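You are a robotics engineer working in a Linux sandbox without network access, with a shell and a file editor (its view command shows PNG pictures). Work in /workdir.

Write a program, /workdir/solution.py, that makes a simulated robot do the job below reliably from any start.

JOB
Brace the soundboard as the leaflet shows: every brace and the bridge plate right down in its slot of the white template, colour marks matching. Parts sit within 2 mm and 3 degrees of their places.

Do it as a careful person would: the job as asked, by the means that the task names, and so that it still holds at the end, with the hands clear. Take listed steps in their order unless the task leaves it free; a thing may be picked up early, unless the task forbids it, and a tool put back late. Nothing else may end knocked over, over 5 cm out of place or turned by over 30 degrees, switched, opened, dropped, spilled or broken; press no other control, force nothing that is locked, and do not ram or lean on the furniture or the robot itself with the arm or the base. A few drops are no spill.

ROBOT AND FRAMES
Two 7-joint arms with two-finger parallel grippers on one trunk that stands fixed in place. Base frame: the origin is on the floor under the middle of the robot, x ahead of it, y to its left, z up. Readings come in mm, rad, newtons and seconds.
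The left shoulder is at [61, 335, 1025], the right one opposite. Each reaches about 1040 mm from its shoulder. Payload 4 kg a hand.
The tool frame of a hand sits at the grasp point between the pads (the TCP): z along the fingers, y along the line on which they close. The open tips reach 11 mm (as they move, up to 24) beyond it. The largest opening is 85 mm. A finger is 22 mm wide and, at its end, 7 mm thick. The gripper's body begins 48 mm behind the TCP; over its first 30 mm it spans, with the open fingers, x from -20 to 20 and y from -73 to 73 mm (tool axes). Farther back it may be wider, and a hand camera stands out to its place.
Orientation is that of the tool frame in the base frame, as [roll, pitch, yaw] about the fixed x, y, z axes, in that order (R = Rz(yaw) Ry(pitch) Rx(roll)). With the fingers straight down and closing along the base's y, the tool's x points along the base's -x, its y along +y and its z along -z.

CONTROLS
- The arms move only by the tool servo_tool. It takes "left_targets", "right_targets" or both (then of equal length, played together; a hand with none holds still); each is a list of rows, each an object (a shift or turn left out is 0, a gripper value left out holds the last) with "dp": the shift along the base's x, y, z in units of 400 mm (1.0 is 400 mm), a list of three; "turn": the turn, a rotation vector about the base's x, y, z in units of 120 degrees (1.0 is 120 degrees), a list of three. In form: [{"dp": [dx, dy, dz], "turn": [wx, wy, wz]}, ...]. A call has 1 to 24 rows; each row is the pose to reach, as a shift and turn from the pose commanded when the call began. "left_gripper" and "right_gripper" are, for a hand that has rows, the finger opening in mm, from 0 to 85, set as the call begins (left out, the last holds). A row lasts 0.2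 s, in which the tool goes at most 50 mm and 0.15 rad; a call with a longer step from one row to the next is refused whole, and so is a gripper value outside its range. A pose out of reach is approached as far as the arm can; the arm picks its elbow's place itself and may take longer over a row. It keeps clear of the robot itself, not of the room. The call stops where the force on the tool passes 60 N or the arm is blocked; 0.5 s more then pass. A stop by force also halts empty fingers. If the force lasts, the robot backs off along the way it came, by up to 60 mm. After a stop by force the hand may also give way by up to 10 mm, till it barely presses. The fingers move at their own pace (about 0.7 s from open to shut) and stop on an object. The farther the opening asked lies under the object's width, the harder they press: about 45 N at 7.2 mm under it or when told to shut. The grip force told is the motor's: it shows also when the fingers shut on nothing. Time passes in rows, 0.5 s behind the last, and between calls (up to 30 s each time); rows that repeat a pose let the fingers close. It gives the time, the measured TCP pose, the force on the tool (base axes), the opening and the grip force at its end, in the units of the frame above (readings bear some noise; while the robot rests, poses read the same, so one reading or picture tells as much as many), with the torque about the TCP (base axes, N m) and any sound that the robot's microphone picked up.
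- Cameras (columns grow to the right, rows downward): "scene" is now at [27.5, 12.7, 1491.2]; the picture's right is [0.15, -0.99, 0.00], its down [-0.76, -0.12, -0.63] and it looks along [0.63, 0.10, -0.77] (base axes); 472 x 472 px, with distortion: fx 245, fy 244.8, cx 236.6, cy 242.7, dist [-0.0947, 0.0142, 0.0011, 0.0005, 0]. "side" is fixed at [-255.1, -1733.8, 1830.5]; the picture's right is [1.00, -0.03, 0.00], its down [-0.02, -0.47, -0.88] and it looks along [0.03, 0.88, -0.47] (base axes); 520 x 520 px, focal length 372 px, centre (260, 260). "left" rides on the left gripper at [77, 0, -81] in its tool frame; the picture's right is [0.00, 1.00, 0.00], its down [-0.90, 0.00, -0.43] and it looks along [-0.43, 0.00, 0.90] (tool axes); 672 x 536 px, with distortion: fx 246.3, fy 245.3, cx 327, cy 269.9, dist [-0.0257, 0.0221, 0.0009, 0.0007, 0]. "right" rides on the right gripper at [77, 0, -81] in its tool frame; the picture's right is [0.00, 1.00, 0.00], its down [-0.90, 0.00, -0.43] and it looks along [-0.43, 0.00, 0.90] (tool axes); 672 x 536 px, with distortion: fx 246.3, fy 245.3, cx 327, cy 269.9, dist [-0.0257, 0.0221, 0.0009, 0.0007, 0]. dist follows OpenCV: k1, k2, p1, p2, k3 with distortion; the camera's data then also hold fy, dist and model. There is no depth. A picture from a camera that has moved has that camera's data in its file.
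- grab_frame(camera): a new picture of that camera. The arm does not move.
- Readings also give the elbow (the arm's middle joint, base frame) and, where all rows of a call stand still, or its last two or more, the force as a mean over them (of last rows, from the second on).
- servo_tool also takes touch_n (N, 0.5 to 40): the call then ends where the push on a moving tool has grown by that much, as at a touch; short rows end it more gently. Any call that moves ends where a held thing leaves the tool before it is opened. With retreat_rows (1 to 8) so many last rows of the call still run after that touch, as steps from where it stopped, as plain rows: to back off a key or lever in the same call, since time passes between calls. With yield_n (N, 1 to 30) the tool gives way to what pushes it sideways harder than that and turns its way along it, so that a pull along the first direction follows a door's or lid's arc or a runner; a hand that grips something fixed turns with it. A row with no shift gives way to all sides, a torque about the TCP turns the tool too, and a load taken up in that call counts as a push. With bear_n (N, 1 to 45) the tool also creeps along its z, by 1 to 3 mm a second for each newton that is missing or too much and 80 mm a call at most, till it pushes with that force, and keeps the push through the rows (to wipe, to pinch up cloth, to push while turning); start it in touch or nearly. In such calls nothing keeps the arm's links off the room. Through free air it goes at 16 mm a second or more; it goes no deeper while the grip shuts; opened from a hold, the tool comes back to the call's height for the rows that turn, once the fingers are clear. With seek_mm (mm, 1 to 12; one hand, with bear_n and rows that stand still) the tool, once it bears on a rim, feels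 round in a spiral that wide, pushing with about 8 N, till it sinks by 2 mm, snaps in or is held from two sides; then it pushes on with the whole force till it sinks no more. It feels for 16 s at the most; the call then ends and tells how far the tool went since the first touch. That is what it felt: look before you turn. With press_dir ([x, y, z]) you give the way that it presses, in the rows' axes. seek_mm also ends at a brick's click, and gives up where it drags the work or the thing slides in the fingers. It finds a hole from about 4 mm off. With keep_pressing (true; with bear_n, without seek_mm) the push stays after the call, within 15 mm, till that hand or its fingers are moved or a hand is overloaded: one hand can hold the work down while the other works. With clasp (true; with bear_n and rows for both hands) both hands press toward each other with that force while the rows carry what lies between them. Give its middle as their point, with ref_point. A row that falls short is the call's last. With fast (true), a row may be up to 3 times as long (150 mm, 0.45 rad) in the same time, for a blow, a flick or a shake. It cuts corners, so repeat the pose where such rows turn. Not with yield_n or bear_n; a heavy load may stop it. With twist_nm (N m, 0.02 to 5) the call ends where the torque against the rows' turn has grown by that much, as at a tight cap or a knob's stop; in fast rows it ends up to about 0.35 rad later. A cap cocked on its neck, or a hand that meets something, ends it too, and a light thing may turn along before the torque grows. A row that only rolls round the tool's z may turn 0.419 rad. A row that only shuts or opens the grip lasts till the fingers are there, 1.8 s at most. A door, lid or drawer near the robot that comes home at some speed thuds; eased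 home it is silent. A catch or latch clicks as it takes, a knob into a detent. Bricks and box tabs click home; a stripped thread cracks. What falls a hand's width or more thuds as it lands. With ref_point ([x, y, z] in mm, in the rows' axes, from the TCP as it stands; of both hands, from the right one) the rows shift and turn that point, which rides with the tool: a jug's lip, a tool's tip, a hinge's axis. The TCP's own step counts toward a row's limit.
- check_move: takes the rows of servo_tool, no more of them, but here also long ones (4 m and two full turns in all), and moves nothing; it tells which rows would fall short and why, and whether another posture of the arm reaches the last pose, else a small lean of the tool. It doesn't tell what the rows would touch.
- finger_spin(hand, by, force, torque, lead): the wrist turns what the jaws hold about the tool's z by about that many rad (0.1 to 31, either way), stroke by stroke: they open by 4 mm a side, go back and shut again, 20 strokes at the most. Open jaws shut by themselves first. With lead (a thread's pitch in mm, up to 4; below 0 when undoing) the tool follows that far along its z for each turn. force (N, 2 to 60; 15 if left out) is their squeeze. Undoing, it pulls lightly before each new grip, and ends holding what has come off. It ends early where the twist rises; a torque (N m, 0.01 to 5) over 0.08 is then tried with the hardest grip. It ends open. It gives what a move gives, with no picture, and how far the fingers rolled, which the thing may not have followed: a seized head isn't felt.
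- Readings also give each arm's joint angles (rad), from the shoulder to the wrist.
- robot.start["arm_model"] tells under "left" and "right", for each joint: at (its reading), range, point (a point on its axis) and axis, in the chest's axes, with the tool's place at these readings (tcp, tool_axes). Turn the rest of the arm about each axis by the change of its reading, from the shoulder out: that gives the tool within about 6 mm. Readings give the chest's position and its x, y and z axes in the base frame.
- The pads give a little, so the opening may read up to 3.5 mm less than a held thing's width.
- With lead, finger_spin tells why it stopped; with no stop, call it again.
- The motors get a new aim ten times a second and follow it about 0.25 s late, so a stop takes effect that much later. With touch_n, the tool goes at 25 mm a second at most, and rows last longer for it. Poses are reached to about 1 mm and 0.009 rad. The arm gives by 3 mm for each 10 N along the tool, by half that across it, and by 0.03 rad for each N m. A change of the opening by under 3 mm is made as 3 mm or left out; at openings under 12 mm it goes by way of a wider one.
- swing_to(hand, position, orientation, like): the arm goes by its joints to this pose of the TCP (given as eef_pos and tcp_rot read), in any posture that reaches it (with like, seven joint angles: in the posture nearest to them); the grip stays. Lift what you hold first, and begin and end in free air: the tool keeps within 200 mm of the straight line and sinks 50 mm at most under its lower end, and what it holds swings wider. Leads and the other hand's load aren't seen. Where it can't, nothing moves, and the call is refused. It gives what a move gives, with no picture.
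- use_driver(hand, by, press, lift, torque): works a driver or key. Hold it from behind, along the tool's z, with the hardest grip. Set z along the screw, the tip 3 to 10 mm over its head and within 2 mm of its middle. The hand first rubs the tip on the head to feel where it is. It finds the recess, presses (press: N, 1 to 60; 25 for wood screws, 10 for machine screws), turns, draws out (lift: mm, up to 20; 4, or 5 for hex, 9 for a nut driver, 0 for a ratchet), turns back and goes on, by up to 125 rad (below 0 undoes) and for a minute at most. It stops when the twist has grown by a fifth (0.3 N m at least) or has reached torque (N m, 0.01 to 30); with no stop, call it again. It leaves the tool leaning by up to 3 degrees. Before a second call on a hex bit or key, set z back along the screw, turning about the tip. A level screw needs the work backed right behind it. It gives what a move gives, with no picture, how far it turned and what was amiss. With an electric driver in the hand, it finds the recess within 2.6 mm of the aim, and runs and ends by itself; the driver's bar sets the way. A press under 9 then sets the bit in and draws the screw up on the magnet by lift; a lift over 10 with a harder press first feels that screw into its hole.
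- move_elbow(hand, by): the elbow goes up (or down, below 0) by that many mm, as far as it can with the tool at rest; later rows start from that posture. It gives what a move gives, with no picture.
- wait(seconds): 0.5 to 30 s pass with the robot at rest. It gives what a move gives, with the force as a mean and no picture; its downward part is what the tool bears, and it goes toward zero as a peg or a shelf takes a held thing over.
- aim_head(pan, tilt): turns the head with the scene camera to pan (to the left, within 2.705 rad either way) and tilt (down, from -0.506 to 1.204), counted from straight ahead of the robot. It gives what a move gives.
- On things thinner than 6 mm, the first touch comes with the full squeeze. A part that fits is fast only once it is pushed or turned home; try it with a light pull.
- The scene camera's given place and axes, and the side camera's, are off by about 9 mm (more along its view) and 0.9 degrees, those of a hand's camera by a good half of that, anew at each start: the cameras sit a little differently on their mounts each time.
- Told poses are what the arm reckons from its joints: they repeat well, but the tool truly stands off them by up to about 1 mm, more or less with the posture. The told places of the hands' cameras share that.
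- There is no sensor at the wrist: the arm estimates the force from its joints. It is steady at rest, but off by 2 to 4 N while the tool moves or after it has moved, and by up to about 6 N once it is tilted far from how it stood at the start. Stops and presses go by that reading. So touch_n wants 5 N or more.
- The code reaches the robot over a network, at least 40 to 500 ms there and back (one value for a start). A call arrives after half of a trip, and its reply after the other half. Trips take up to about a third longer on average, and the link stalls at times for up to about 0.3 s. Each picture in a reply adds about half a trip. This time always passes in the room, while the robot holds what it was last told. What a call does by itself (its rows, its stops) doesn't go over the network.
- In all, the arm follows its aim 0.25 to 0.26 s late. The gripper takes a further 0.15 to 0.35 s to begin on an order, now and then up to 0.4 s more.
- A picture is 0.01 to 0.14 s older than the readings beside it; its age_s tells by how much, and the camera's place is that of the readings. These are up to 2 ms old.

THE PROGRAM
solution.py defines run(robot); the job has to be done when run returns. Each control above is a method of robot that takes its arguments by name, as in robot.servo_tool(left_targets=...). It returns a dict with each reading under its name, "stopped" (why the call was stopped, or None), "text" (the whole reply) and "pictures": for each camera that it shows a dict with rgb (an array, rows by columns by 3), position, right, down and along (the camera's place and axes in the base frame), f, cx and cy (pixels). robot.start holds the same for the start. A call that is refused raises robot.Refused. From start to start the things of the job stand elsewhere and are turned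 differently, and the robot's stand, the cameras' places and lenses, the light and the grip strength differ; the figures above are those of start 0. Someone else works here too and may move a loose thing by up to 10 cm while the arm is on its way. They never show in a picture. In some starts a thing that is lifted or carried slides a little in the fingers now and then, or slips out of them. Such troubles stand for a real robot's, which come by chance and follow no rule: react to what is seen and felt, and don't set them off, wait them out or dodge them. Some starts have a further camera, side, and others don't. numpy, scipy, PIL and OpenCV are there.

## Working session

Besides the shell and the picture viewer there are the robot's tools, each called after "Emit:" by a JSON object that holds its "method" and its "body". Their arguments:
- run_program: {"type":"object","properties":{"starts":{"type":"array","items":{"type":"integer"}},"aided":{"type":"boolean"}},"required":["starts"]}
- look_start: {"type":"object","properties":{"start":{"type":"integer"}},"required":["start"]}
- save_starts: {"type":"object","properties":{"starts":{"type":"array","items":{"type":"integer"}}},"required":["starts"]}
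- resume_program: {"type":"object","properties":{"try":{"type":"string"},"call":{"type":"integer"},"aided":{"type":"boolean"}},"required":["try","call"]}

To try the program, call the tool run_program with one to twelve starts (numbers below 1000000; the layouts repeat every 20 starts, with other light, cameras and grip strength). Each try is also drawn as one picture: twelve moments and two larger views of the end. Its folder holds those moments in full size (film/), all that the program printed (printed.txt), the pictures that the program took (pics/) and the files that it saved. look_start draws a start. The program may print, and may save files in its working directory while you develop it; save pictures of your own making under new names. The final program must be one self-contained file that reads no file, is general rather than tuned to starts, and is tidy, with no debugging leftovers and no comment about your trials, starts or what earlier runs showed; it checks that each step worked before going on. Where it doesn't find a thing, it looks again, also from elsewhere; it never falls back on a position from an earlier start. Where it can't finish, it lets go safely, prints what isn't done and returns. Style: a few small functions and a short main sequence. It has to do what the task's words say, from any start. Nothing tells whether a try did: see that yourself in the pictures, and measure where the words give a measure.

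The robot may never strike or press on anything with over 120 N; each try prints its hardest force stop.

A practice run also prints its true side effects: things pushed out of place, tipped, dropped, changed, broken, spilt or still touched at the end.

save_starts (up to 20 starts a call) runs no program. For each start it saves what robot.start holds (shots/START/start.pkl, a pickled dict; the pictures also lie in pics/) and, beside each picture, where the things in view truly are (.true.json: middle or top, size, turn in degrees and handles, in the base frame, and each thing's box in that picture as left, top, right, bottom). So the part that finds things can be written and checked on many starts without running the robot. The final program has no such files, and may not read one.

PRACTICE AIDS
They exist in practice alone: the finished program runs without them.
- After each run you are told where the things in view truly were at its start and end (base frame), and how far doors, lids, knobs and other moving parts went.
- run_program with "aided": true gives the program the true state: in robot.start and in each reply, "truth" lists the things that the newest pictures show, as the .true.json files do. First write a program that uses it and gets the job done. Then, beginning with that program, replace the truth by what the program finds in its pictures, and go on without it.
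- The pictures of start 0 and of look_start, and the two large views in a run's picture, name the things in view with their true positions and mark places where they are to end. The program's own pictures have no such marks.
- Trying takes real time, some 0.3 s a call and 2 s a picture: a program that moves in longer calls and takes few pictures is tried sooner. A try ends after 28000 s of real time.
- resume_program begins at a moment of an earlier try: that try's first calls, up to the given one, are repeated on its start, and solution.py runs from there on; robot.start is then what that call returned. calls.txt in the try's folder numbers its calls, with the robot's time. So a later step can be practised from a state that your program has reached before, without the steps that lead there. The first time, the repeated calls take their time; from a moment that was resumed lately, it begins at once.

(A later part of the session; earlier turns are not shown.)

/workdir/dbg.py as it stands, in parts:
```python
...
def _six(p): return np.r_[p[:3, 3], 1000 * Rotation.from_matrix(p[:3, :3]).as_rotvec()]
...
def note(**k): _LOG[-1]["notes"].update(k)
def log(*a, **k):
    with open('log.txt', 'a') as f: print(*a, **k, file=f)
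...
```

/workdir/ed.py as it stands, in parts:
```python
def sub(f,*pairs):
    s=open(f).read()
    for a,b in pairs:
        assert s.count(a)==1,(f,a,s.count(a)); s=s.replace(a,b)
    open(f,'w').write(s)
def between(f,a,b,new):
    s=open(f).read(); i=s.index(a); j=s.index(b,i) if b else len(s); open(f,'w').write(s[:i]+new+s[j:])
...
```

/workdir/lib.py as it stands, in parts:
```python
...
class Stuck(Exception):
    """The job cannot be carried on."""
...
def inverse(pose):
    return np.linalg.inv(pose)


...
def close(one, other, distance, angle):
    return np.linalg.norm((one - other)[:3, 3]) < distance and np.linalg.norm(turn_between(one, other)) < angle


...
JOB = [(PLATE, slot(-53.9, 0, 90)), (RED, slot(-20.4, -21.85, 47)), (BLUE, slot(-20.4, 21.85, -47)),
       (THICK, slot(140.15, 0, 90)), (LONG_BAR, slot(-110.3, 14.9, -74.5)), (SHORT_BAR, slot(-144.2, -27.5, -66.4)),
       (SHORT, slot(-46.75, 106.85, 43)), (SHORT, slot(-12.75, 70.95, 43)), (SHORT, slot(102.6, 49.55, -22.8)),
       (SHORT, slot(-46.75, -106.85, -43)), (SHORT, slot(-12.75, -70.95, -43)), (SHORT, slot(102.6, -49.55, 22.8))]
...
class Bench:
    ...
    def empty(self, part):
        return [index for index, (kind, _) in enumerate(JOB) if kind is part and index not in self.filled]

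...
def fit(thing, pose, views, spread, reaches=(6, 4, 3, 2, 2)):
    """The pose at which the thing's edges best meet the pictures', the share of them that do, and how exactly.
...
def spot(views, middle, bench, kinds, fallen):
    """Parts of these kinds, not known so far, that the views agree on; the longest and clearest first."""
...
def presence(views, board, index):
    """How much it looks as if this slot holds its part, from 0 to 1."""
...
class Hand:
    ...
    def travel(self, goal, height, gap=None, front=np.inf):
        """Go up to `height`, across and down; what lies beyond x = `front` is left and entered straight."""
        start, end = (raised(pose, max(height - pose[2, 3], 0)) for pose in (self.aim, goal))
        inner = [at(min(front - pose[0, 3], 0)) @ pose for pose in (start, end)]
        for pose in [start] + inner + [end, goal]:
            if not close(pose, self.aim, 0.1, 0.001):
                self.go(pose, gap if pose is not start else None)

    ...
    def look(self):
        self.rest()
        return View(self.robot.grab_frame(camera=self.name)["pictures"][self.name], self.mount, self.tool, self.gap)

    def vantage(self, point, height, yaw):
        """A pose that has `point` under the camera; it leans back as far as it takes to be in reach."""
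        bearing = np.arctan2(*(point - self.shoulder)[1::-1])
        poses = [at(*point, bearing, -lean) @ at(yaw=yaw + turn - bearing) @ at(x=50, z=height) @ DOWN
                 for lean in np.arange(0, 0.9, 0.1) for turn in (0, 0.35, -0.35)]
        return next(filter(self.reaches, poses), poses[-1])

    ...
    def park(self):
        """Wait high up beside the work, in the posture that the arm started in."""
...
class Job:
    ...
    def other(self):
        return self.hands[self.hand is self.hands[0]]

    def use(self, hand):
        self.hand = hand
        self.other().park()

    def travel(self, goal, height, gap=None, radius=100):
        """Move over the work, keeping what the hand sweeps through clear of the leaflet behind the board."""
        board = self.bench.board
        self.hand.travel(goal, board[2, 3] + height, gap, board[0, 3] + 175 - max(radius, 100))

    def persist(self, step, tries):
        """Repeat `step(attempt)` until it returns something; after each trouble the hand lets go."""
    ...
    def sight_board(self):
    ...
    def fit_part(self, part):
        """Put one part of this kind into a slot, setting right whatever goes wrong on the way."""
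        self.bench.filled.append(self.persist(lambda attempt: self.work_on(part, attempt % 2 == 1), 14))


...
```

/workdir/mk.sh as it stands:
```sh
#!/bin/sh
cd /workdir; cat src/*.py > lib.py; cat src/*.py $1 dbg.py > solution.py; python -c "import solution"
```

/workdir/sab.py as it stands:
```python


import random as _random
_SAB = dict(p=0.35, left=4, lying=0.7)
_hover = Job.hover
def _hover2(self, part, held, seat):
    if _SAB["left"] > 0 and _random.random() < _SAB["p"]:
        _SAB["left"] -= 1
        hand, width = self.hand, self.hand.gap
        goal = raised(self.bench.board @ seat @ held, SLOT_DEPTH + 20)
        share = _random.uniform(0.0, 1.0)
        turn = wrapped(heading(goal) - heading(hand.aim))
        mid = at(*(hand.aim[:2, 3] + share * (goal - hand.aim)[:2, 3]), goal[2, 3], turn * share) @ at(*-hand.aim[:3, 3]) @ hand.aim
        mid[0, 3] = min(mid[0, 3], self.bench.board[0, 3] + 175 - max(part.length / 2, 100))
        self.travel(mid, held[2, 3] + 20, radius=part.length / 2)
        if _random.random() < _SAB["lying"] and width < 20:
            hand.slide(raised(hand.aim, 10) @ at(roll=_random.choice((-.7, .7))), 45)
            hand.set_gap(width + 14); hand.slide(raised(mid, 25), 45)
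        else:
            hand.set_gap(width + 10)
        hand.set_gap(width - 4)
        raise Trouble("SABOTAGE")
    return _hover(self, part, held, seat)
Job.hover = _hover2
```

```bash
cd /workdir; cat src/60_job.py
```

```text
# ---------------------------------------------------------------- planning a grip

Grip = namedtuple("Grip", "cost hand tool opening")

# Ways to take a part: how far along it, and how turned to it.
BY_THE_MIDDLE = [(0, 0), (0, np.pi)]
BY_THE_ENDS = [(0, np.pi / 2), (0, -np.pi / 2)]


def tips_on(part, along=0.0, turn=0.0, pitch=0.0):
    """The hand's pose in the part's frame; the camera is on the part's -x side unless turned."""
    tips = at(-np.clip(40 * pitch, -8, 8), 0, part.bite + 11 * abs(np.sin(pitch)), pitch=pitch)
    return at(along, yaw=turn) @ tips @ at(z=FINGER_TIP) @ DOWN


def fingertip(tool):
    """How high the lower corner of the fingertips is."""
    return moved(tool, [(-11, 0, FINGER_TIP), (11, 0, FINGER_TIP)])[:, 2].min()


def span(part, tool):
    """How wide the part is between the fingers."""
    return abs(tool[0, 1]) * part.length + abs(tool[1, 1]) * part.width


def headroom(bench, thing, tool, opening):
    """By how much the fingers, opened that far around the thing, clear whatever else is under them."""
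    outside = (0, 0), (3.5, 0), (7, 0), (11, 10), (16, 22)
    points = moved(tool, [(x, side * (opening / 2 + y), FINGER_TIP - back)
                          for x, side, (y, back) in product((-11, -5.5, 0, 5.5, 11), (1, -1), outside)])
    return (points[:, 2] - bench.ground(points, thing)).min()


def approaches(bench, hands, thing, ways=BY_THE_MIDDLE):
    """The poses in which a hand reaches the part in one of these ways; upright and clear of the leaflet is best."""
    for hand, (along, turn), pitch in product(hands, ways, np.radians(np.arange(-40, 46, 5))):
        tool = tips_on(thing.part, along, turn, pitch)
        if hand.reaches(thing.pose @ tool):
            ahead = moved(thing.pose @ tool, CAMERA)[0] - bench.board[0, 3]
            cost = 400 * abs(pitch) + 3 * max(ahead - 130, 0) + abs(along) + 0.5 * hand.stretch(thing.pose @ tool)[0]
            yield Grip(cost, hand, tool, 0)


def grips(bench, hands, thing, ways=BY_THE_MIDDLE):
    """The approaches that leave room for the open fingers, lifted as far as that takes."""
    part, pose = thing
    for (cost, hand, tool, _), slack in product(approaches(bench, hands, thing, ways), (12, 6)):
        width, by_the_ends = span(part, tool), abs(tool[0, 1])
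        lift = max(0.6 - headroom(bench, thing, pose @ tool, width + slack), 0)
        if part.bite + lift < np.interp(abs(moved(tool, (0, width / 2, FINGER_TIP))[0]), *part.roof.T) - 1.5:
            cost += 30 * lift + 60 * (slack < 12) + 120 * by_the_ends
            yield Grip(cost, hand, raised(tool, lift - TIP_RETREAT * by_the_ends), width + slack)


def insertions(bench, hands, thing):
    """The ways to take a part that stands properly straight to an empty slot: cost, grip, slot number and seat."""
    part = thing.part
    if part is PLATE or part is part.kind and bench.on_table(thing.pose):
        for grip, (index, seat) in product(grips(bench, hands, thing), bench.seats(part)):
            camera, other = moved(grip.tool, CAMERA), hands[grip.hand is hands[0]]
            if grip.hand.reaches(bench.board @ seat @ grip.tool) and (part.mark is None or camera[0] < 0):
                outside = np.linalg.norm(moved(seat, camera)[:2])
                yield grip.cost + 0.3 * outside - 0.4 * other.stretch(bench.board @ seat @ DOWN)[0], grip, index, seat


def cheapest(options):
    return min(options, key=lambda option: option[0], default=None)


def roomier(bench, thing):
    """The nearest pose to which the part can slide and where the fingers have room for it."""
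    part, pose = thing
    foot = np.array(list(product(np.linspace(-0.5, 0.5, 15) * part.length, (-part.width / 2, part.width / 2), [0])))
    for x, y in sorted(product(range(-48, 49, 4), repeat=2), key=lambda shift: np.hypot(shift[0], 2 * shift[1])):
        way = np.vstack([moved(pose, foot + np.array([x, y, 0]) * share) for share in (0.5, 0.75, 1)])
        if (bench.ground(way, thing) < way[:, 2] + 3).all():
            if min(headroom(bench, thing, pose @ at(x, y) @ tips_on(part, along), part.width + 14) for along in (-13, 13)) > -2:
                return pose @ at(x, y)
    raise Trouble(f"there is no room to grip the {part.name}")


def free_spot(bench, hands, hand, shape, held):
    """The nearest place on the table where the hand can set down what it holds, and from where that can go in."""
    middle = bench.board[:2, 3]
    spots = [at(*middle + (x, y), bench.table, yaw)
             for x, y, yaw in product((-172, -140, -70, 0, 70), range(-400, 401, 20), np.arange(4) * np.pi / 2)]
    spots.sort(key=lambda spot: np.linalg.norm((spot - hand.aim)[:3, 3]) + 40 * abs(hand.twist(spot @ held)))
    for margin, spot in product((25, 11), spots):
        steps = np.linspace(-1, 1, 41) * (shape.length / 2 + margin), np.linspace(-margin, margin, 11), [0]
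        around = moved(spot, list(product(*steps)))
        if (np.abs(around[:, :2] - middle) < TABLE_ROOM).all() and bench.ground(around).max() < bench.table + 1:
            if hand.reaches(spot @ held) and any(insertions(bench, hands, Thing(shape.kind, spot))):
                return spot
    raise Trouble(f"there is no free place for the {shape.name}")


def offset(part, pose, goal):
    """How far the part's foot is, at the most, from standing right over the goal."""
    return np.abs(moved(inverse(goal) @ pose, part.footprint) - part.footprint)[:, :2].max()


# ---------------------------------------------------------------- the job

class Job:
    """Both hands at the bench; `hand` is the one at work."""

    def __init__(self, robot):
        self.hands = Hand(robot, "right"), Hand(robot, "left")
        self.hand, self.bench, self.chance = self.hands[0], None, np.random.default_rng()

    def other(self):
        return self.hands[self.hand is self.hands[0]]

    def use(self, hand):
        self.hand = hand
        self.other().park()

    def travel(self, goal, height, gap=None, radius=100):
        """Move over the work, keeping what the hand sweeps through clear of the leaflet behind the board."""
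        board = self.bench.board
        self.hand.travel(goal, board[2, 3] + height, gap, board[0, 3] + 175 - max(radius, 100))

    def persist(self, step, tries):
        """Repeat `step(attempt)` until it returns something; after each trouble the hand lets go."""
        for attempt in range(tries):
            try:
                result = step(attempt)
                if result is not None:
                    return result
            except Trouble as trouble:
                print(str(trouble)[:80])
                log("TROUBLE", trouble)
                self.hand.let_go()
        raise Stuck("no try was left")

    def get_ready(self):
        for hand in self.hands:
            self.use(hand)
            board = self.persist(lambda again: calibrate(hand, find_board(hand) if again or not self.bench else self.bench.board), 4)
            self.bench = self.bench or Bench(board)
            self.take_stock(hand.side, 270)

    def take_stock(self, side, height):
        """Note the parts that stand on this side of the board."""
        kinds = [part for part in dict(JOB) if self.bench.empty(part)]
        self.bench.learn(self.survey(kinds, self.bench.board[:3, 3] + (30, 350 * side + 15, 0), height, False))

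    def survey(self, kinds, middle, height, fallen=True):
        """Look at the bench around this point for parts of these kinds that are not known so far."""
        bench = self.bench
        middle = np.array([min(middle[0], bench.board[0, 3] + 110), middle[1], bench.table])
        self.use(min(self.hands, key=lambda hand: np.linalg.norm(middle - hand.shoulder) - 100 * (hand is self.hand)))
        hand, views = self.hand, []
        for ahead, aside in ((50, 20), (-50, 20), (0, -60)):
            self.travel(hand.vantage(middle + (ahead, aside * hand.side, 0), height, np.pi / 2 * hand.side), 120, gap=0)
            views.append(hand.look())
        things = spot(views, middle, bench, kinds, fallen)
        note(things=[(t.part.name, t.part.frame, t.pose) for t in things], middle=middle, board=bench.board, filled=list(bench.filled), trays=[t.pose for t in bench.trays], loose=[(t.part.name, t.part.frame, t.pose) for t in bench.loose], kinds=[k.name for k in kinds])
        log("survey", hand.name, middle, [(t.part.name[:7] + "" + "~" * (t.part is not t.part.kind), *t.pose[:3, 3].round().astype(int).tolist()) for t in things] if fallen else len(things))
        bench.trays = [Thing(TRAY, raised(pose, -TRAY_HEIGHT)) for part, pose in things if bench.on_tray(part, pose)] or bench.trays
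        return things

    def search(self, part):
        """Look for the missing parts of this kind, first where the hand was last; a closer look confirms each."""
        bench, hand = self.bench, self.hand
        areas = [(hand.tool[:3, 3], 210), (bench.board[:3, 3], 260)]
        areas += [(bench.board[:3, 3] + (x, y * side, 0), height) for x, y, height in ((30, 350, 270), (-90, 230, 220))
                  for side in (hand.side, -hand.side)]
        for middle, height in areas:
            if (missing := len(bench.empty(part)) - len(bench.known(part))) > 0:
                for _, pose in self.survey([part], middle + self.chance.uniform(-25, 25, 3), height)[:missing]:
                    closer = self.survey([part], pose[:3, 3], 140 + 0.4 * part.length)
                    bench.learn([thing for thing in closer if close(thing.pose, pose, 30, 4)][:1])

    def find(self, part):
        """The loose parts of this kind; missing ones are searched for."""
        bench = self.bench
        for _ in range(3):
            self.search(part)
            if bench.known(part):
                return bench.known(part)
            bench.loose = []
            for side in (self.hand.side, -self.hand.side):
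                self.take_stock(side, self.chance.uniform(210, 290))
        raise Stuck(f"the {part.name} was not found")

    def locate(self, thing, grip):
        """Look at the part from ever closer; returns its pose, with the open fingers right over it."""
        (part, pose), hand, views = thing, self.hand, []
        spread = np.array(self.bench.freedom(part, pose))
        self.travel(hand.vantage(pose[:3, 3], 130, heading(pose @ grip.tool)), 90, grip.opening)
        for scale, reaches in ((1, (8, 6, 4, 3, 2, 2)), (0.5, (6, 4, 3, 2, 2))):
            views.append(hand.look())
            pose, share, _ = fit(part, pose, views, spread * scale, reaches)
            note(part=part.name, frame=part.frame, pose=pose, share=share)
            log("  see %.2f" % share, _six(inverse(thing.pose) @ pose), end="")
            if share < part.clear:
                raise Trouble(f"the {part.name} is no longer where it was seen")
            hand.go(raised(pose @ grip.tool, part.height + 12))
        if part is PLATE:
            hand.set_gap(0)
            if not hand.feel_down(25):
                raise Trouble(f"the {part.name} was not felt")
            felt = (hand.tool - pose @ grip.tool)[2, 3] + fingertip(grip.tool) - part.height
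            hand.go(raised(pose @ grip.tool, part.height + 12))
            hand.set_gap(grip.opening)
            pose = fit(part, raised(pose, felt), views, spread * (0.5, 0.5, 0.02, 0.5, 0.5, 0.5))[0]
        return pose

    def take_up(self, thing, grip):
        """Begin to work on this part: from here on it is not known where it is. Returns the hand."""
        self.bench.loose = [one for one in self.bench.loose if one is not thing]
        if grip is None:
            raise Trouble(f"the {thing.part.name} is out of reach")
        self.use(grip.hand)
        return grip.hand

    def pick(self, thing, grip):
        """Take the part; returns the hand's pose in the part's frame."""
        part, hand = thing.part, self.take_up(thing, grip)
        pose = self.locate(thing, grip)
        hand.go(pose @ grip.tool, step=6)
        hand.grip(span(part, grip.tool))
        view = hand.look()
        check_grip(hand, part, grip.tool)
        gripped, share, _ = fit(part, pose, [view], (0.3, 2, 0.1, 0.01, 0.002, 0.02))
        note(part=part.name, frame=part.frame, pose=gripped, share=share)
        log("\n ", part.name, hand.name, "grip %.2f z %.1f gap %.1f F %.0f" % (share, pose[2, 3], hand.gap, hand.squeeze), _six(inverse(pose) @ gripped)[[0, 1, 5]], _six(inverse(gripped @ grip.tool) @ hand.tool))
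        return inverse(gripped) @ hand.tool

    def hover(self, part, held, seat):
        """Bring the held part close over its slot; returns `held` as it is now, for the part may have slid."""
        hand, bench = self.hand, self.bench
        for _ in range(3):
            goal = bench.board @ seat
            self.travel(raised(goal @ held, SLOT_DEPTH + 20), held[2, 3] + 20, radius=part.length / 2)
            view = self.sight_board()
            if close(goal, bench.board @ seat, 5, 0.03):
                break
        check_grip(hand, part, held)
        expected = hand.tool @ inverse(held)
        pose, share, _ = fit(part, expected, [view], (1, 0.03, 2, 0.001, 0.004, 0.0005), (8, 6, 4, 3, 2, 2))
        note(part=part.name, frame=part.frame, pose=pose, share=share)
        log("  held %.2f" % share, _six(inverse(expected) @ pose))
        if share > part.clear and (pose - expected)[2, 3] < -1.5:
            held = inverse(pose) @ hand.tool
        height = max(6.5 if part is BLUE else 3, 1.5 - fingertip(held))
        hand.go(raised(bench.board @ seat @ held, SLOT_DEPTH + height), step=6)
        self.sight_board()
        return held

    def sight_board(self):
        view = self.hand.look()
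        board = see_board(view, self.bench.board)
        note(board=board)
        if board is None:
            raise Trouble("the board is not to be seen")
        self.bench.board = board
        return view

    def lower_plate(self, held, goal):
        """Steer the plate right over its slot, as low as the fingertips allow; it drops in when they open."""
        hand, height = self.hand, SLOT_DEPTH + 1 - min(fingertip(held), 0)
        aim = raised(goal @ held, height)
        for _ in range(12):
            hand.play([goal @ at(1, 1, 2, 0.02) @ inverse(goal) @ aim] * 2 + [aim])
            hand.rest()
            error = inverse(goal) @ hand.tool @ inverse(held)
            log("   plate", _six(error))
            if offset(PLATE, error, np.eye(4)) < 0.35:
                break
            aim = goal @ at(-0.6 * error[0, 3], -0.6 * error[1, 3], 0, -0.6 * heading(error)) @ inverse(goal) @ aim

    def lower_brace(self, part, held, goal):
        """Set the brace down, and feel about with it until it sinks into the slot."""
        hand = self.hand
        hand.slide(raised(goal @ held, -3), 1.5, touch_n=12)
        for along, across in ((1.8, 1.2), (2.6, 1.5), (3.4, 1.8)):
            hand.rest()
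            height = (inverse(goal) @ hand.tool @ inverse(held))[2, 3]
            log("   down", _six(inverse(goal) @ hand.tool @ inverse(held)))
            if height < 3.0:
                break
            hand.play([goal @ at(along * np.sin(0.66 * row), across * np.sin(1.65 * row), height - 5,
                                 across / (part.length / 2) * np.sin(0.99 * row)) @ held for row in range(20)])

    def press_home(self, part, held, seat):
        """Press on the released part with the shut fingers, rubbing it in if need be, and feel that it is right down."""
        hand = self.hand
        hand.go(raised(self.bench.board @ seat @ held, part.height - fingertip(held) + 15), step=10)
        view = self.sight_board()
        goal = self.bench.board @ seat
        pose, share, _ = fit(part, goal, [view], (2, 2, 0.1, 0.01, 0.001, 0.02))
        note(part=part.name, frame=part.frame, pose=pose, share=share)
        top = raised(held, part.height - fingertip(held))
        hand.play([raised(goal @ top, 12)] * 4, 0)
        for along, across in ((2, 1.2), (3.5, 2.5), (0, 0)):
            hand.go(raised(goal @ top, 7), step=4)
            touched = hand.feel_down(14)
            hand.rest()
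            height = (hand.tool - goal @ top)[2, 3]
            log("  released %.2f" % share, _six(inverse(goal) @ pose), "felt %.2f" % height)
            if not touched or height < 0.9 or height > 5 or not along:
                break
            hand.play([goal @ at(along * np.sin(0.66 * row), across * np.sin(1.65 * row) * (part is PLATE), height - 2.5) @ top
                       for row in range(20)])
        hand.go(raised(goal @ top, 15), step=10)
        if not touched or not -2.5 < height < 0.9:
            raise Trouble(f"the {part.name} is not right down in its slot")

    def insert(self, thing, grip, seat):
        part = thing.part
        held = self.hover(part, self.pick(thing, grip), seat)
        if part is PLATE:
            self.lower_plate(held, self.bench.board @ seat)
        else:
            self.lower_brace(part, held, self.bench.board @ seat)
        self.hand.set_gap(part.width + 7)
        self.press_home(part, held, seat)

    def hand_over(self, shape, held):
        """Pass a brace that was taken on its side to the other hand, which gets it the right way up."""
        part, giver, taker = shape.kind, self.hand, self.other()
        held = inverse(shape.frame) @ held
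        side, along = np.sign(held[1, 3]), held[0, 3]
        pose = at(*self.bench.board[:3, 3] + (-20, 0, 60), np.pi * (side != giver.side), roll=side * np.pi / 4)
        taken = tips_on(part, along - 26 * np.sign(along), np.pi * (side == giver.side))
        self.travel(pose @ held, 85, radius=part.length / 2)
        taker.travel(pose @ raised(taken, 120), 900, part.width + 14)
        taker.slide(pose @ raised(taken, 30), 20)
        taker.look()
        if not taker.slide(pose @ taken, 8):
            taker.grip(part.width)
        taker.look()
        keeper, leaver = (taker, giver) if taker.holds(part.width) else (giver, taker)
        leaver.set_gap(30)
        leaver.slide(leaver.aim @ at(z=-100), 15)
        self.use(keeper)
        log("  over", keeper is taker, taker.gap)
        check_grip(taker, part, taken)
        return taken

    def lay_out(self, thing):
        """Move a part that is not fit to go straight to its slot to a free spot, standing it up if the grip allows."""
        bench, shape = self.bench, thing.part
        ways = [(x, turn) for x in np.arange(-7.5, 8) * 13 for turn in (0, np.pi) if abs(x) < shape.roof[0, 0] + 4]
        grip = cheapest(grips(bench, self.hands, thing, ways + BY_THE_ENDS * (shape.kind is SHORT)))
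        if grip is None:
            self.drag(thing, roomier(bench, thing))
            return
        held = self.pick(thing, grip)
        self.hand.go(raised(self.hand.aim, 25))
        if shape is not shape.kind and abs(held[1, 1]) > 0.5 and fingertip(held) < 3.5:
            shape, held = shape.kind, self.hand_over(shape, held)
        spot = free_spot(bench, self.hands, self.hand, shape, held)
        self.travel(raised(spot @ held, 10), held[2, 3] + 30, radius=shape.length / 2)
        self.hand.feel_down(20)
        self.hand.set_gap(span(shape, held) + 12)
        self.hand.go(raised(self.hand.aim, 30))
        log("  laid out", spot[:3, 3], span(shape, held))
        bench.loose.append(Thing(shape, spot))

    def drag(self, thing, goal):
        """Slide the part toward `goal` under the shut fingertips; returns how the hand stood to it."""
        (part, pose), grip = thing, cheapest(approaches(self.bench, self.hands, thing))
        hand, turn = self.take_up(thing, grip), wrapped(heading(goal) - heading(pose))
        log("  drag", _six(inverse(pose) @ goal))
        self.travel(raised(pose @ grip.tool, part.height - part.bite + 12), 70, gap=0)
        hand.feel_down(20)
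        hand.slide(at(*goal[:2, 3], -2, turn) @ at(*-pose[:2, 3]) @ hand.aim, 2)
        hand.go(raised(hand.aim, 20))
        return grip.tool

    def work_on(self, part, patient):
        """Take the next step toward filling a slot for this kind of part; returns the slot's number once it is filled."""
        bench, plans = self.bench, []
        for thing in self.find(part):
            for index, seat in bench.seats(part):
                if patient and thing.part is part and offset(part, thing.pose, bench.board @ seat) < (5 if part is PLATE else 2):
                    self.press_home(part, self.drag(thing, bench.board @ seat), seat)
                    return index
            plan = cheapest(insertions(bench, self.hands, thing))
            if plan is None:
                return self.lay_out(thing)
            plans.append((plan[0] - 100 * (plan[1].hand is self.hand), thing, *plan[1:]))
        _, thing, grip, index, seat = cheapest(plans)
        self.insert(thing, grip, seat)
        return index

    def fit_part(self, part):
        """Put one part of this kind into a slot, setting right whatever goes wrong on the way."""
        self.bench.filled.append(self.persist(lambda attempt: self.work_on(part, attempt % 2 == 1), 14))


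def check_grip(hand, part, held):
    if not hand.holds(span(part, held)):
        raise Trouble(f"the {part.name} is not between the fingers")


def run(robot):
    job = Job(robot)
    try:
        job.get_ready()
        for part, _ in JOB:
            job.fit_part(part)
    except (Trouble, Stuck) as trouble:
        left = [part.name for index, (part, _) in enumerate(JOB) if not job.bench or index not in job.bench.filled]
        print(f"Stopped, as {trouble}. Not in place: {', '.join(left)}.")
    for hand in (job.hand, job.other()):
        with suppress(Trouble):
            hand.park()
```

```bash
cd /workdir; cat ed.py; cat v/sum.py; ls runs | tail -5; ls runs/025* | head -30
```

```text
def sub(f,*pairs):
    s=open(f).read()
    for a,b in pairs:
        assert s.count(a)==1,(f,a,s.count(a)); s=s.replace(a,b)
    open(f,'w').write(s)
def between(f,a,b,new):
    s=open(f).read(); i=s.index(a); j=s.index(b,i) if b else len(s); open(f,'w').write(s[:i]+new+s[j:])
G,V,D,H,S,J=['/workdir/src/'+n+'.py' for n in ('10_geometry','20_vision','30_detect','40_hand','50_setup','60_job')]
import sys,glob,re
for d in sorted(glob.glob(f'/workdir/runs/{int(sys.argv[1]):03d}_*{sys.argv[2] if len(sys.argv)>2 else ""}')):
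    print('==',d[-12:]); out=[]
    for l in open(d+'/log.txt'):
        l=l.strip()
        if l.startswith('survey'): m=re.match(r'survey (\w)\w+ \[.*?\] (.*)',l); out.append('S'+m[1]+re.sub(r"[' ]|\[\(|\)\]",'',m[2]))
        elif 'TROUBLE' in l: out.append(' '.join(re.findall(r'see (\S+)',l))+' !!'+l.split('TROUBLE ')[1][:70]+'\n  ')
        elif ' grip ' in l: m=re.match(r'(\w+ \w)\w* \w* ?(left|right) grip (\S+) z (\S+)',l); out.append(f'G({m[1]} {m[2][0]} z{m[4][:3]})')
        elif l.startswith('down'): out.append('d'+l.replace('[',' ').split()[3])
        elif 'felt' in l: out.append('f'+l.split()[-1]+';')
        elif l.startswith(('laid','drag','over')): out.append(l.split()[0].upper())
    print('  ',' '.join(out))
025_start111
025_start114
025_start116
025_start117
025_start119
runs/025_start100:
calls.pkl
calls.txt
film
film.png
log.txt
pics
printed.txt
solution.py
views.pkl

runs/025_start103:
calls.pkl
calls.txt
film
film.png
log.txt
pics
printed.txt
solution.py
views.pkl

runs/025_start105:
calls.pkl
calls.txt
film
film.png
log.txt
pics
printed.txt
```

```bash
cd /workdir; python - <<'E'
from ed import *
between(J,"    def survey(self, kinds","        note(things",'''    def views(self, middle, height):
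        """Three pictures of the table around this point, taken by the nearer hand."""
        self.use(min(self.hands, key=lambda hand: np.linalg.norm(middle - hand.shoulder) - 100 * (hand is self.hand)))
        hand, views = self.hand, []
        for ahead, aside in ((50, 20), (-50, 20), (0, -60)):
            self.travel(hand.vantage(middle + (ahead, aside * hand.side, 0), height, np.pi / 2 * hand.side), 120, gap=0)
            views.append(hand.look())
        return views

    def survey(self, kinds, middle, height, fallen=True):
        """Look around this point for parts of these kinds that are not known so far."""
        bench = self.bench
        middle = np.array([min(middle[0], bench.board[0, 3] + 110), middle[1], bench.table])
        things = spot(self.views(middle, height), middle, bench, kinds, fallen)
''')
sub(J,('log("survey", hand.name,','log("survey", self.hand.name,'),
("attempt % 2 == 1), 14))\n","""attempt % 3 < 2), 14))

    def inspect(self):
        \"\"\"Look the board over from high above; returns the numbers of the slots that hold their parts.\"\"\"
        bench = self.bench
        views = self.views(np.r_[bench.board[:2, 3], bench.table], 260)
        board = self.sight_board(views[0])
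        log("inspect", np.array([presence(views, board, index) for index in bench.filled]))
        return [index for index in bench.filled if presence(views, board, index) > 0.55]

    def fill_slots(self):
        \"\"\"Put in what is missing, in the leaflet's order, until a last look shows every slot filled.\"\"\"
        for _ in range(3):
            for part, _ in JOB:
                if self.bench.empty(part):
                    self.fit_part(part)
            self.bench.filled = self.persist(lambda _: self.inspect(), 3)
            if len(self.bench.filled) == len(JOB):
                return
        raise Stuck("parts do not stay in their slots")
"""),
("""    def sight_board(self):
        view = self.hand.look()
        board""","""    def sight_board(self, view):
        \"\"\"Take the board's pose from this picture.\"\"\"
        board"""),
("""        self.bench.board = board
        return view
""","""        self.bench.board = board
        return board
"""),
("""            view = self.sight_board()
            if close(goal, bench.board @ seat, 5, 0.03):""","""            view = hand.look()
            if close(goal, self.sight_board(view) @ seat, 5, 0.03):"""),
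("""step=6)
        self.sight_board()
""","""step=6)
        self.sight_board(hand.look())
"""),
("""        view = self.sight_board()
        goal = self.bench.board @ seat
        pose, share, _ = fit(part, goal, [view], (2, 2, 0.1, 0.01, 0.001, 0.02))
        note(part=part.name, frame=part.frame, pose=pose, share=share)
""","""        goal = self.sight_board(hand.look()) @ seat
"""),
('log("  released %.2f" % share, _six(inverse(goal) @ pose), "felt %.2f" % height)','log("  felt %.2f" % height)'),
("""        for part, _ in JOB:
            job.fit_part(part)
""","""        job.fill_slots()
"""),
("""    for hand in (job.hand, job.other()):
        with suppress(Trouble):
            hand.park()""","""        for hand in (job.hand, job.other()):
            with suppress(Trouble):
                hand.park()"""),
)
sub('v/sum.py',("        elif l.startswith(('laid'","        elif l.startswith('inspect'): out.append('I'+str(min(map(float,re.findall(r'[\\d.]+',l)))))\n        elif l.startswith(('laid'"))
E
./mk.sh; grep -n "sight_board" src/*.py
```

```text
src/60_job.py:244:            if close(goal, self.sight_board(view) @ seat, 5, 0.03):
src/60_job.py:255:        self.sight_board(hand.look())
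src/60_job.py:258:    def sight_board(self, view):
src/60_job.py:297:        goal = self.sight_board(hand.look()) @ seat
src/60_job.py:401:        board = self.sight_board(views[0])
```

```bash
cd /workdir; ./mk.sh sab.py
```

```text
(no output)
```

Emit:
{"method": "run_program", "body": {"starts": [129,122,126,133,138,124]}}

```text
start 129: the program ran to its end; ended at 1814 s after 1259 calls; force stops 0; side effects: none; picture: runs/026_start129/film.png
truly, at the start (base frame, mm): red-marked cross brace middle [465.0, 296.0, 747.0], turned 2.0 degrees; blue-marked cross brace middle [532.0, -212.0, 747.0], turned -174.0 degrees; thick upper brace middle [474.0, -269.0, 748.0], turned -4.0 degrees; long tone bar middle [691.0, 292.0, 747.0], turned -95.0 degrees; short tone bar middle [512.0, 343.0, 747.0], turned -14.0 degrees; short brace middle [621.0, 340.0, 745.0], turned 176.0 degrees; short brace middle [522.0, 396.0, 745.0], turned 1.0 degrees; short brace middle [608.0, 425.0, 745.0], turned -151.0 degrees; short brace middle [503.0, -376.0, 745.0], turned -21.0 degrees; short brace middle [349.0, -344.0, 745.0], turned -104.0 degrees; short brace middle [566.0, -317.0, 745.0], turned 7.0 degrees; rosewood bridge plate middle [643.0, -325.0, 759.0], turned -1.0 degrees; spruce soundboard middle [502.0, 41.0, 754.0], turned -90.0 degrees; leaflet middle [825.0, -44.0, 873.0], turned -91.0 degrees; bridge plate rest middle [643.0, -325.0, 748.0], turned -91.0 degrees; wing nut middle [507.0, 672.0, 759.0], turned -48.0 degrees
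truly, at the end (base frame, mm): red-marked cross brace middle [480.0, 53.0, 770.0], turned -43.0 degrees; blue-marked cross brace middle [524.0, 53.0, 770.0], turned -137.0 degrees; thick upper brace middle [503.0, -108.0, 771.0], turned 180.0 degrees; long tone bar middle [517.0, 143.0, 769.0], turned -165.0 degrees; short tone bar middle [474.0, 176.0, 769.0], turned -156.0 degrees; short brace middle [495.0, 164.0, 778.0], turned 80.0 degrees; short brace middle [552.0, -71.0, 768.0], turned 68.0 degrees; short brace middle [452.0, -71.0, 768.0], turned -67.0 degrees; short brace middle [431.0, 45.0, 768.0], turned -133.0 degrees; rosewood bridge plate middle [502.0, 87.0, 764.0], turned -90.0 degrees; wing nut middle [507.0, 672.0, 759.0], turned -48.0 degrees; wing nut middle [552.0, 672.0, 759.0], turned -48.0 degrees; wing nut middle [507.0, 730.0, 759.0], turned -70.0 degrees; wing nut middle [552.0, 730.0, 759.0], turned -70.0 degrees; blue fret eraser middle [597.0, -680.0, 752.0], turned -97.0 degrees; wing nut board middle [552.0, 730.0, 750.0], turned -90.0 degrees
SABOTAGE
SABOTAGE
the left arm stopped: stopped in row 13 (left hand): the held thing left the too
the short brace is no longer where it was seen
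the short brace is no longer where it was seen
the short brace is no longer where it was seen
the short brace is no longer where it was seen
the short brace is no longer where it was seen
the short brace is no longer where it was seen
Stopped, as the short brace was not found. Not in place: short brace.

start 122: the program ran to its end; ended at 1074 s after 627 calls; force stops 0; side effects: none; picture: runs/026_start122/film.png
truly, at the start (base frame, mm): red-marked cross brace middle [513.0, 217.0, 747.0], turned -1.0 degrees; blue-marked cross brace middle [562.0, -313.0, 747.0], turned -8.0 degrees; thick upper brace middle [438.0, -371.0, 748.0], turned -9.0 degrees; long tone bar middle [526.0, 176.0, 747.0], turned 4.0 degrees; short tone bar middle [500.0, 253.0, 747.0], turned -4.0 degrees; short brace middle [520.0, 291.0, 745.0], turned 18.0 degrees; short brace middle [698.0, 243.0, 745.0], turned -19.0 degrees; short brace middle [579.0, 347.0, 745.0], turned 17.0 degrees; short brace middle [508.0, -474.0, 745.0], turned -17.0 degrees; short brace middle [333.0, -431.0, 745.0], turned -9.0 degrees; short brace middle [524.0, -415.0, 745.0], turned -15.0 degrees; rosewood bridge plate middle [637.0, -429.0, 759.0], turned 17.0 degrees; spruce soundboard middle [502.0, -59.0, 754.0], turned -90.0 degrees; leaflet middle [851.0, -179.0, 873.0], turned -97.0 degrees; bridge plate rest middle [637.0, -429.0, 748.0], turned -73.0 degrees; wing nut middle [507.0, 572.0, 759.0], turned -48.0 degrees
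truly, at the end (base frame, mm): red-marked cross brace middle [479.0, -47.0, 770.0], turned -43.0 degrees; blue-marked cross brace middle [523.0, -47.0, 770.0], turned -137.0 degrees; thick upper brace middle [502.0, -208.0, 771.0], turned 180.0 degrees; long tone bar middle [518.0, 42.0, 769.0], turned 16.0 degrees; short tone bar middle [474.0, 76.0, 769.0], turned -156.0 degrees; short brace middle [610.0, -21.0, 768.0], turned -47.0 degrees; short brace middle [395.0, -20.0, 768.0], turned -133.0 degrees; short brace middle [431.0, -55.0, 768.0], turned -132.0 degrees; short brace middle [573.0, -55.0, 768.0], turned 133.0 degrees; short brace middle [551.0, -170.0, 768.0], turned 68.0 degrees; short brace middle [453.0, -170.0, 768.0], turned 113.0 degrees; rosewood bridge plate middle [503.0, -14.0, 764.0], turned -90.0 degrees; spruce soundboard middle [502.0, -59.0, 754.0], turned -90.0 degrees; bridge plate rest middle [637.0, -429.0, 748.0], turned -73.0 degrees; blue fret eraser middle [597.0, -780.0, 752.0], turned -97.0 degrees; leaflet middle [851.0, -179.0, 873.0], turned -97.0 degrees
SABOTAGE
SABOTAGE
SABOTAGE

start 126: the program ran to its end; ended at 1362 s after 786 calls; force stops 0; side effects: none; picture: runs/026_start126/film.png
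truly, at the start (base frame, mm): red-marked cross brace middle [583.0, 299.0, 747.0], turned 6.0 degrees; blue-marked cross brace middle [592.0, -199.0, 747.0], turned 4.0 degrees; thick upper brace middle [536.0, -282.0, 748.0], turned 2.0 degrees; long tone bar middle [527.0, 402.0, 747.0], turned -177.0 degrees; short tone bar middle [591.0, 491.0, 747.0], turned -123.0 degrees; short brace middle [671.0, 348.0, 745.0], turned -1.0 degrees; short brace middle [820.0, 376.0, 745.0], turned 41.0 degrees; short brace middle [731.0, 429.0, 745.0], turned -138.0 degrees; short brace middle [511.0, -349.0, 745.0], turned -37.0 degrees; short brace middle [470.0, -391.0, 745.0], turned -10.0 degrees; short brace middle [605.0, -367.0, 745.0], turned 19.0 degrees; rosewood bridge plate middle [714.0, -309.0, 759.0], turned 30.0 degrees; spruce soundboard middle [602.0, 41.0, 754.0], turned -90.0 degrees; wing nut middle [607.0, 672.0, 759.0], turned -48.0 degrees; wing nut middle [652.0, 672.0, 759.0], turned -48.0 degrees
truly, at the end (base frame, mm): red-marked cross brace middle [580.0, 53.0, 770.0], turned -43.0 degrees; blue-marked cross brace middle [624.0, 53.0, 770.0], turned -137.0 degrees; thick upper brace middle [602.0, -108.0, 771.0], turned 180.0 degrees; long tone bar middle [616.0, 143.0, 769.0], turned 16.0 degrees; short tone bar middle [574.0, 176.0, 769.0], turned -157.0 degrees; short brace middle [709.0, 79.0, 768.0], turned -47.0 degrees; short brace middle [495.0, 79.0, 768.0], turned -133.0 degrees; short brace middle [531.0, 45.0, 768.0], turned 47.0 degrees; short brace middle [552.0, -71.0, 768.0], turned -67.0 degrees; short brace middle [652.0, -70.0, 768.0], turned 67.0 degrees; short brace middle [673.0, 45.0, 768.0], turned -47.0 degrees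; rosewood bridge plate middle [602.0, 86.0, 764.0], turned -90.0 degrees; spruce soundboard middle [602.0, 41.0, 754.0], turned -90.0 degrees; leaflet middle [943.0, 120.0, 873.0], turned -97.0 degrees; blue fret eraser middle [697.0, -680.0, 752.0], turned -97.0 degrees; bridge plate rest middle [714.0, -309.0, 748.0], turned -60.0 degrees
SABOTAGE
SABOTAGE
SABOTAGE
SABOTAGE
the short brace is no longer where it was seen

start 133: the program ran to its end; ended at 1015 s after 595 calls; force stops 0; side effects: none; picture: runs/026_start133/film.png
truly, at the start (base frame, mm): red-marked cross brace middle [375.0, 410.0, 747.0], turned 1.0 degrees; blue-marked cross brace middle [395.0, -114.0, 747.0], turned 2.0 degrees; thick upper brace middle [350.0, -160.0, 748.0], turned -8.0 degrees; long tone bar middle [323.0, 472.0, 747.0], turned 2.0 degrees; short tone bar middle [284.0, 543.0, 747.0], turned 162.0 degrees; short brace middle [579.0, 428.0, 745.0], turned -33.0 degrees; short brace middle [490.0, 530.0, 745.0], turned 32.0 degrees; short brace middle [398.0, 572.0, 745.0], turned 103.0 degrees; short brace middle [310.0, -235.0, 745.0], turned -26.0 degrees; short brace middle [245.0, -258.0, 745.0], turned 4.0 degrees; short brace middle [450.0, -227.0, 745.0], turned 20.0 degrees; rosewood bridge plate middle [538.0, -248.0, 759.0], turned -3.0 degrees; spruce soundboard middle [402.0, 141.0, 754.0], turned -90.0 degrees; wing nut middle [407.0, 772.0, 759.0], turned -48.0 degrees; wing nut middle [452.0, 772.0, 759.0], turned -48.0 degrees; brass locating pin middle [500.0, 802.0, 766.0], turned -90.0 degrees
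truly, at the end (base frame, mm): red-marked cross brace middle [375.0, 410.0, 747.0], turned 1.0 degrees; blue-marked cross brace middle [395.0, -114.0, 747.0], turned 2.0 degrees; thick upper brace middle [350.0, -160.0, 748.0], turned -8.0 degrees; long tone bar middle [323.0, 472.0, 747.0], turned 2.0 degrees; short tone bar middle [284.0, 543.0, 747.0], turned 162.0 degrees; short brace middle [579.0, 428.0, 745.0], turned -33.0 degrees; short brace middle [490.0, 530.0, 745.0], turned 32.0 degrees; short brace middle [398.0, 572.0, 745.0], turned 103.0 degrees; short brace middle [310.0, -235.0, 745.0], turned -26.0 degrees; short brace middle [245.0, -258.0, 745.0], turned 4.0 degrees; short brace middle [450.0, -227.0, 745.0], turned 20.0 degrees; rosewood bridge plate middle [406.0, 184.0, 769.0], turned -89.0 degrees; blue fret eraser middle [497.0, -580.0, 752.0], turned -97.0 degrees; brass slide middle [517.0, -665.0, 769.0], turned -90.0 degrees; red pick tin middle [597.0, -595.0, 751.0], turned -82.0 degrees; wing nut middle [407.0, 772.0, 759.0], turned -48.0 degrees
SABOTAGE
the bridge plate is not between the fingers
the bridge plate is not between the fingers
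the bridge plate is not between the fingers
the bridge plate is not between the fingers
the bridge plate is not between the fingers
the bridge plate is not between the fingers
Stopped, as the bridge plate was not found. Not in place: bridge plate, red cross brace, blue cross brace, thick upper brace, long tone bar, short tone bar, short brace, short brace, short brace, short brace, short brace, short brace.

start 138: the program ran to its end; ended at 858 s after 661 calls; force stops 0; side effects: none; picture: runs/026_start138/film.png
truly, at the start (base frame, mm): red-marked cross brace middle [508.0, 235.0, 747.0], turned 3.0 degrees; blue-marked cross brace middle [558.0, -258.0, 747.0], turned -6.0 degrees; thick upper brace middle [533.0, -319.0, 748.0], turned 4.0 degrees; long tone bar middle [738.0, 348.0, 747.0], turned 67.0 degrees; short tone bar middle [533.0, 452.0, 747.0], turned -100.0 degrees; short brace middle [571.0, 328.0, 745.0], turned 21.0 degrees; short brace middle [652.0, 336.0, 745.0], turned 34.0 degrees; short brace middle [514.0, 293.0, 745.0], turned 9.0 degrees; short brace middle [474.0, -412.0, 745.0], turned -18.0 degrees; short brace middle [408.0, -424.0, 745.0], turned 97.0 degrees; short brace middle [591.0, -427.0, 745.0], turned -29.0 degrees; rosewood bridge plate middle [708.0, -377.0, 759.0], turned -14.0 degrees; spruce soundboard middle [552.0, -9.0, 754.0], turned -90.0 degrees; wing nut middle [557.0, 622.0, 759.0], turned -48.0 degrees; wing nut middle [602.0, 622.0, 759.0], turned -48.0 degrees; brass locating pin middle [650.0, 652.0, 766.0], turned -90.0 degrees
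truly, at the end (base frame, mm): red-marked cross brace middle [508.0, 235.0, 747.0], turned 3.0 degrees; blue-marked cross brace middle [562.0, -258.0, 747.0], turned -6.0 degrees; thick upper brace middle [533.0, -319.0, 748.0], turned 4.0 degrees; long tone bar middle [738.0, 348.0, 747.0], turned 67.0 degrees; short tone bar middle [533.0, 452.0, 747.0], turned -100.0 degrees; short brace middle [571.0, 328.0, 745.0], turned 21.0 degrees; short brace middle [652.0, 336.0, 745.0], turned 34.0 degrees; short brace middle [514.0, 293.0, 745.0], turned 9.0 degrees; short brace middle [474.0, -412.0, 745.0], turned -18.0 degrees; short brace middle [408.0, -424.0, 745.0], turned 97.0 degrees; short brace middle [591.0, -427.0, 745.0], turned -29.0 degrees; rosewood bridge plate middle [555.0, 32.0, 769.0], turned -74.0 degrees; wing nut middle [557.0, 622.0, 759.0], turned -48.0 degrees; wing nut middle [557.0, 680.0, 759.0], turned -70.0 degrees; wing nut middle [602.0, 622.0, 759.0], turned -48.0 degrees; wing nut middle [602.0, 680.0, 759.0], turned -70.0 degrees
SABOTAGE
the bridge plate is not between the fingers
the bridge plate is not between the fingers
the bridge plate is not between the fingers
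the bridge plate is not between the fingers
the bridge plate is not between the fingers
SABOTAGE
the bridge plate is not between the fingers
the bridge plate is not between the fingers
SABOTAGE
the bridge plate is not between the fingers
the bridge plate is not between the fingers
the bridge plate is not between the fingers
the bridge plate is not between the fingers
Stopped, as no try was left. Not in place: bridge plate, red cross brace, blue cross brace, thick upper brace, long tone bar, short tone bar, short brace, short brace, short brace, short brace, short brace, short brace.

start 124: the program ran to its end; ended at 860 s after 482 calls; force stops 0; side effects: none; picture: runs/026_start124/film.png
truly, at the start (base frame, mm): red-marked cross brace middle [569.0, 303.0, 747.0], turned -5.0 degrees; blue-marked cross brace middle [600.0, -191.0, 747.0], turned 0.0 degrees; thick upper brace middle [556.0, -255.0, 748.0], turned -12.0 degrees; long tone bar middle [508.0, 392.0, 747.0], turned -146.0 degrees; short tone bar middle [496.0, 480.0, 747.0], turned -166.0 degrees; short brace middle [795.0, 310.0, 745.0], turned 12.0 degrees; short brace middle [687.0, 383.0, 745.0], turned -101.0 degrees; short brace middle [810.0, 397.0, 745.0], turned 56.0 degrees; short brace middle [588.0, -367.0, 745.0], turned -10.0 degrees; short brace middle [464.0, -321.0, 745.0], turned -120.0 degrees; short brace middle [620.0, -319.0, 745.0], turned 37.0 degrees; rosewood bridge plate middle [719.0, -306.0, 759.0], turned 5.0 degrees; wing nut middle [607.0, 672.0, 759.0], turned -48.0 degrees; spruce soundboard middle [602.0, 41.0, 754.0], turned -90.0 degrees; wing nut middle [652.0, 672.0, 759.0], turned -48.0 degrees; wing nut middle [607.0, 730.0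, 759.0], turned -70.0 degrees
truly, at the end (base frame, mm): red-marked cross brace middle [500.0, 42.0, 775.0], turned -165.0 degrees; blue-marked cross brace middle [600.0, -191.0, 747.0], turned 0.0 degrees; thick upper brace middle [556.0, -255.0, 748.0], turned -12.0 degrees; long tone bar middle [508.0, 392.0, 747.0], turned -146.0 degrees; short tone bar middle [496.0, 480.0, 747.0], turned -166.0 degrees; short brace middle [687.0, 383.0, 745.0], turned -101.0 degrees; short brace middle [588.0, -367.0, 745.0], turned -10.0 degrees; short brace middle [464.0, -321.0, 745.0], turned -120.0 degrees; short brace middle [620.0, -319.0, 745.0], turned 37.0 degrees; rosewood bridge plate middle [601.0, 86.0, 764.0], turned -90.0 degrees; wing nut middle [607.0, 788.0, 759.0], turned -55.0 degrees; wing nut board middle [652.0, 730.0, 750.0], turned -90.0 degrees; blue fret eraser middle [697.0, -680.0, 752.0], turned -97.0 degrees; wing nut middle [652.0, 788.0, 759.0], turned -55.0 degrees; brass slide middle [717.0, -765.0, 769.0], turned -90.0 degrees
SABOTAGE
the left arm stopped: it fell short
the left arm stopped: it fell short
the left arm stopped: it fell short
the left arm stopped: it fell short
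the left arm stopped: it fell short
the left arm stopped: it fell short
the left arm stopped: it fell short
the left arm stopped: it fell short
the left arm stopped: it fell short
the left arm stopped: it fell short
the left arm stopped: it fell short
the left arm stopped: it fell short
Stopped, as no try was left. Not in place: red cross brace, blue cross brace, thick upper brace, long tone bar, short tone bar, short brace, short brace, short brace, short brace, short brace, short brace.
```

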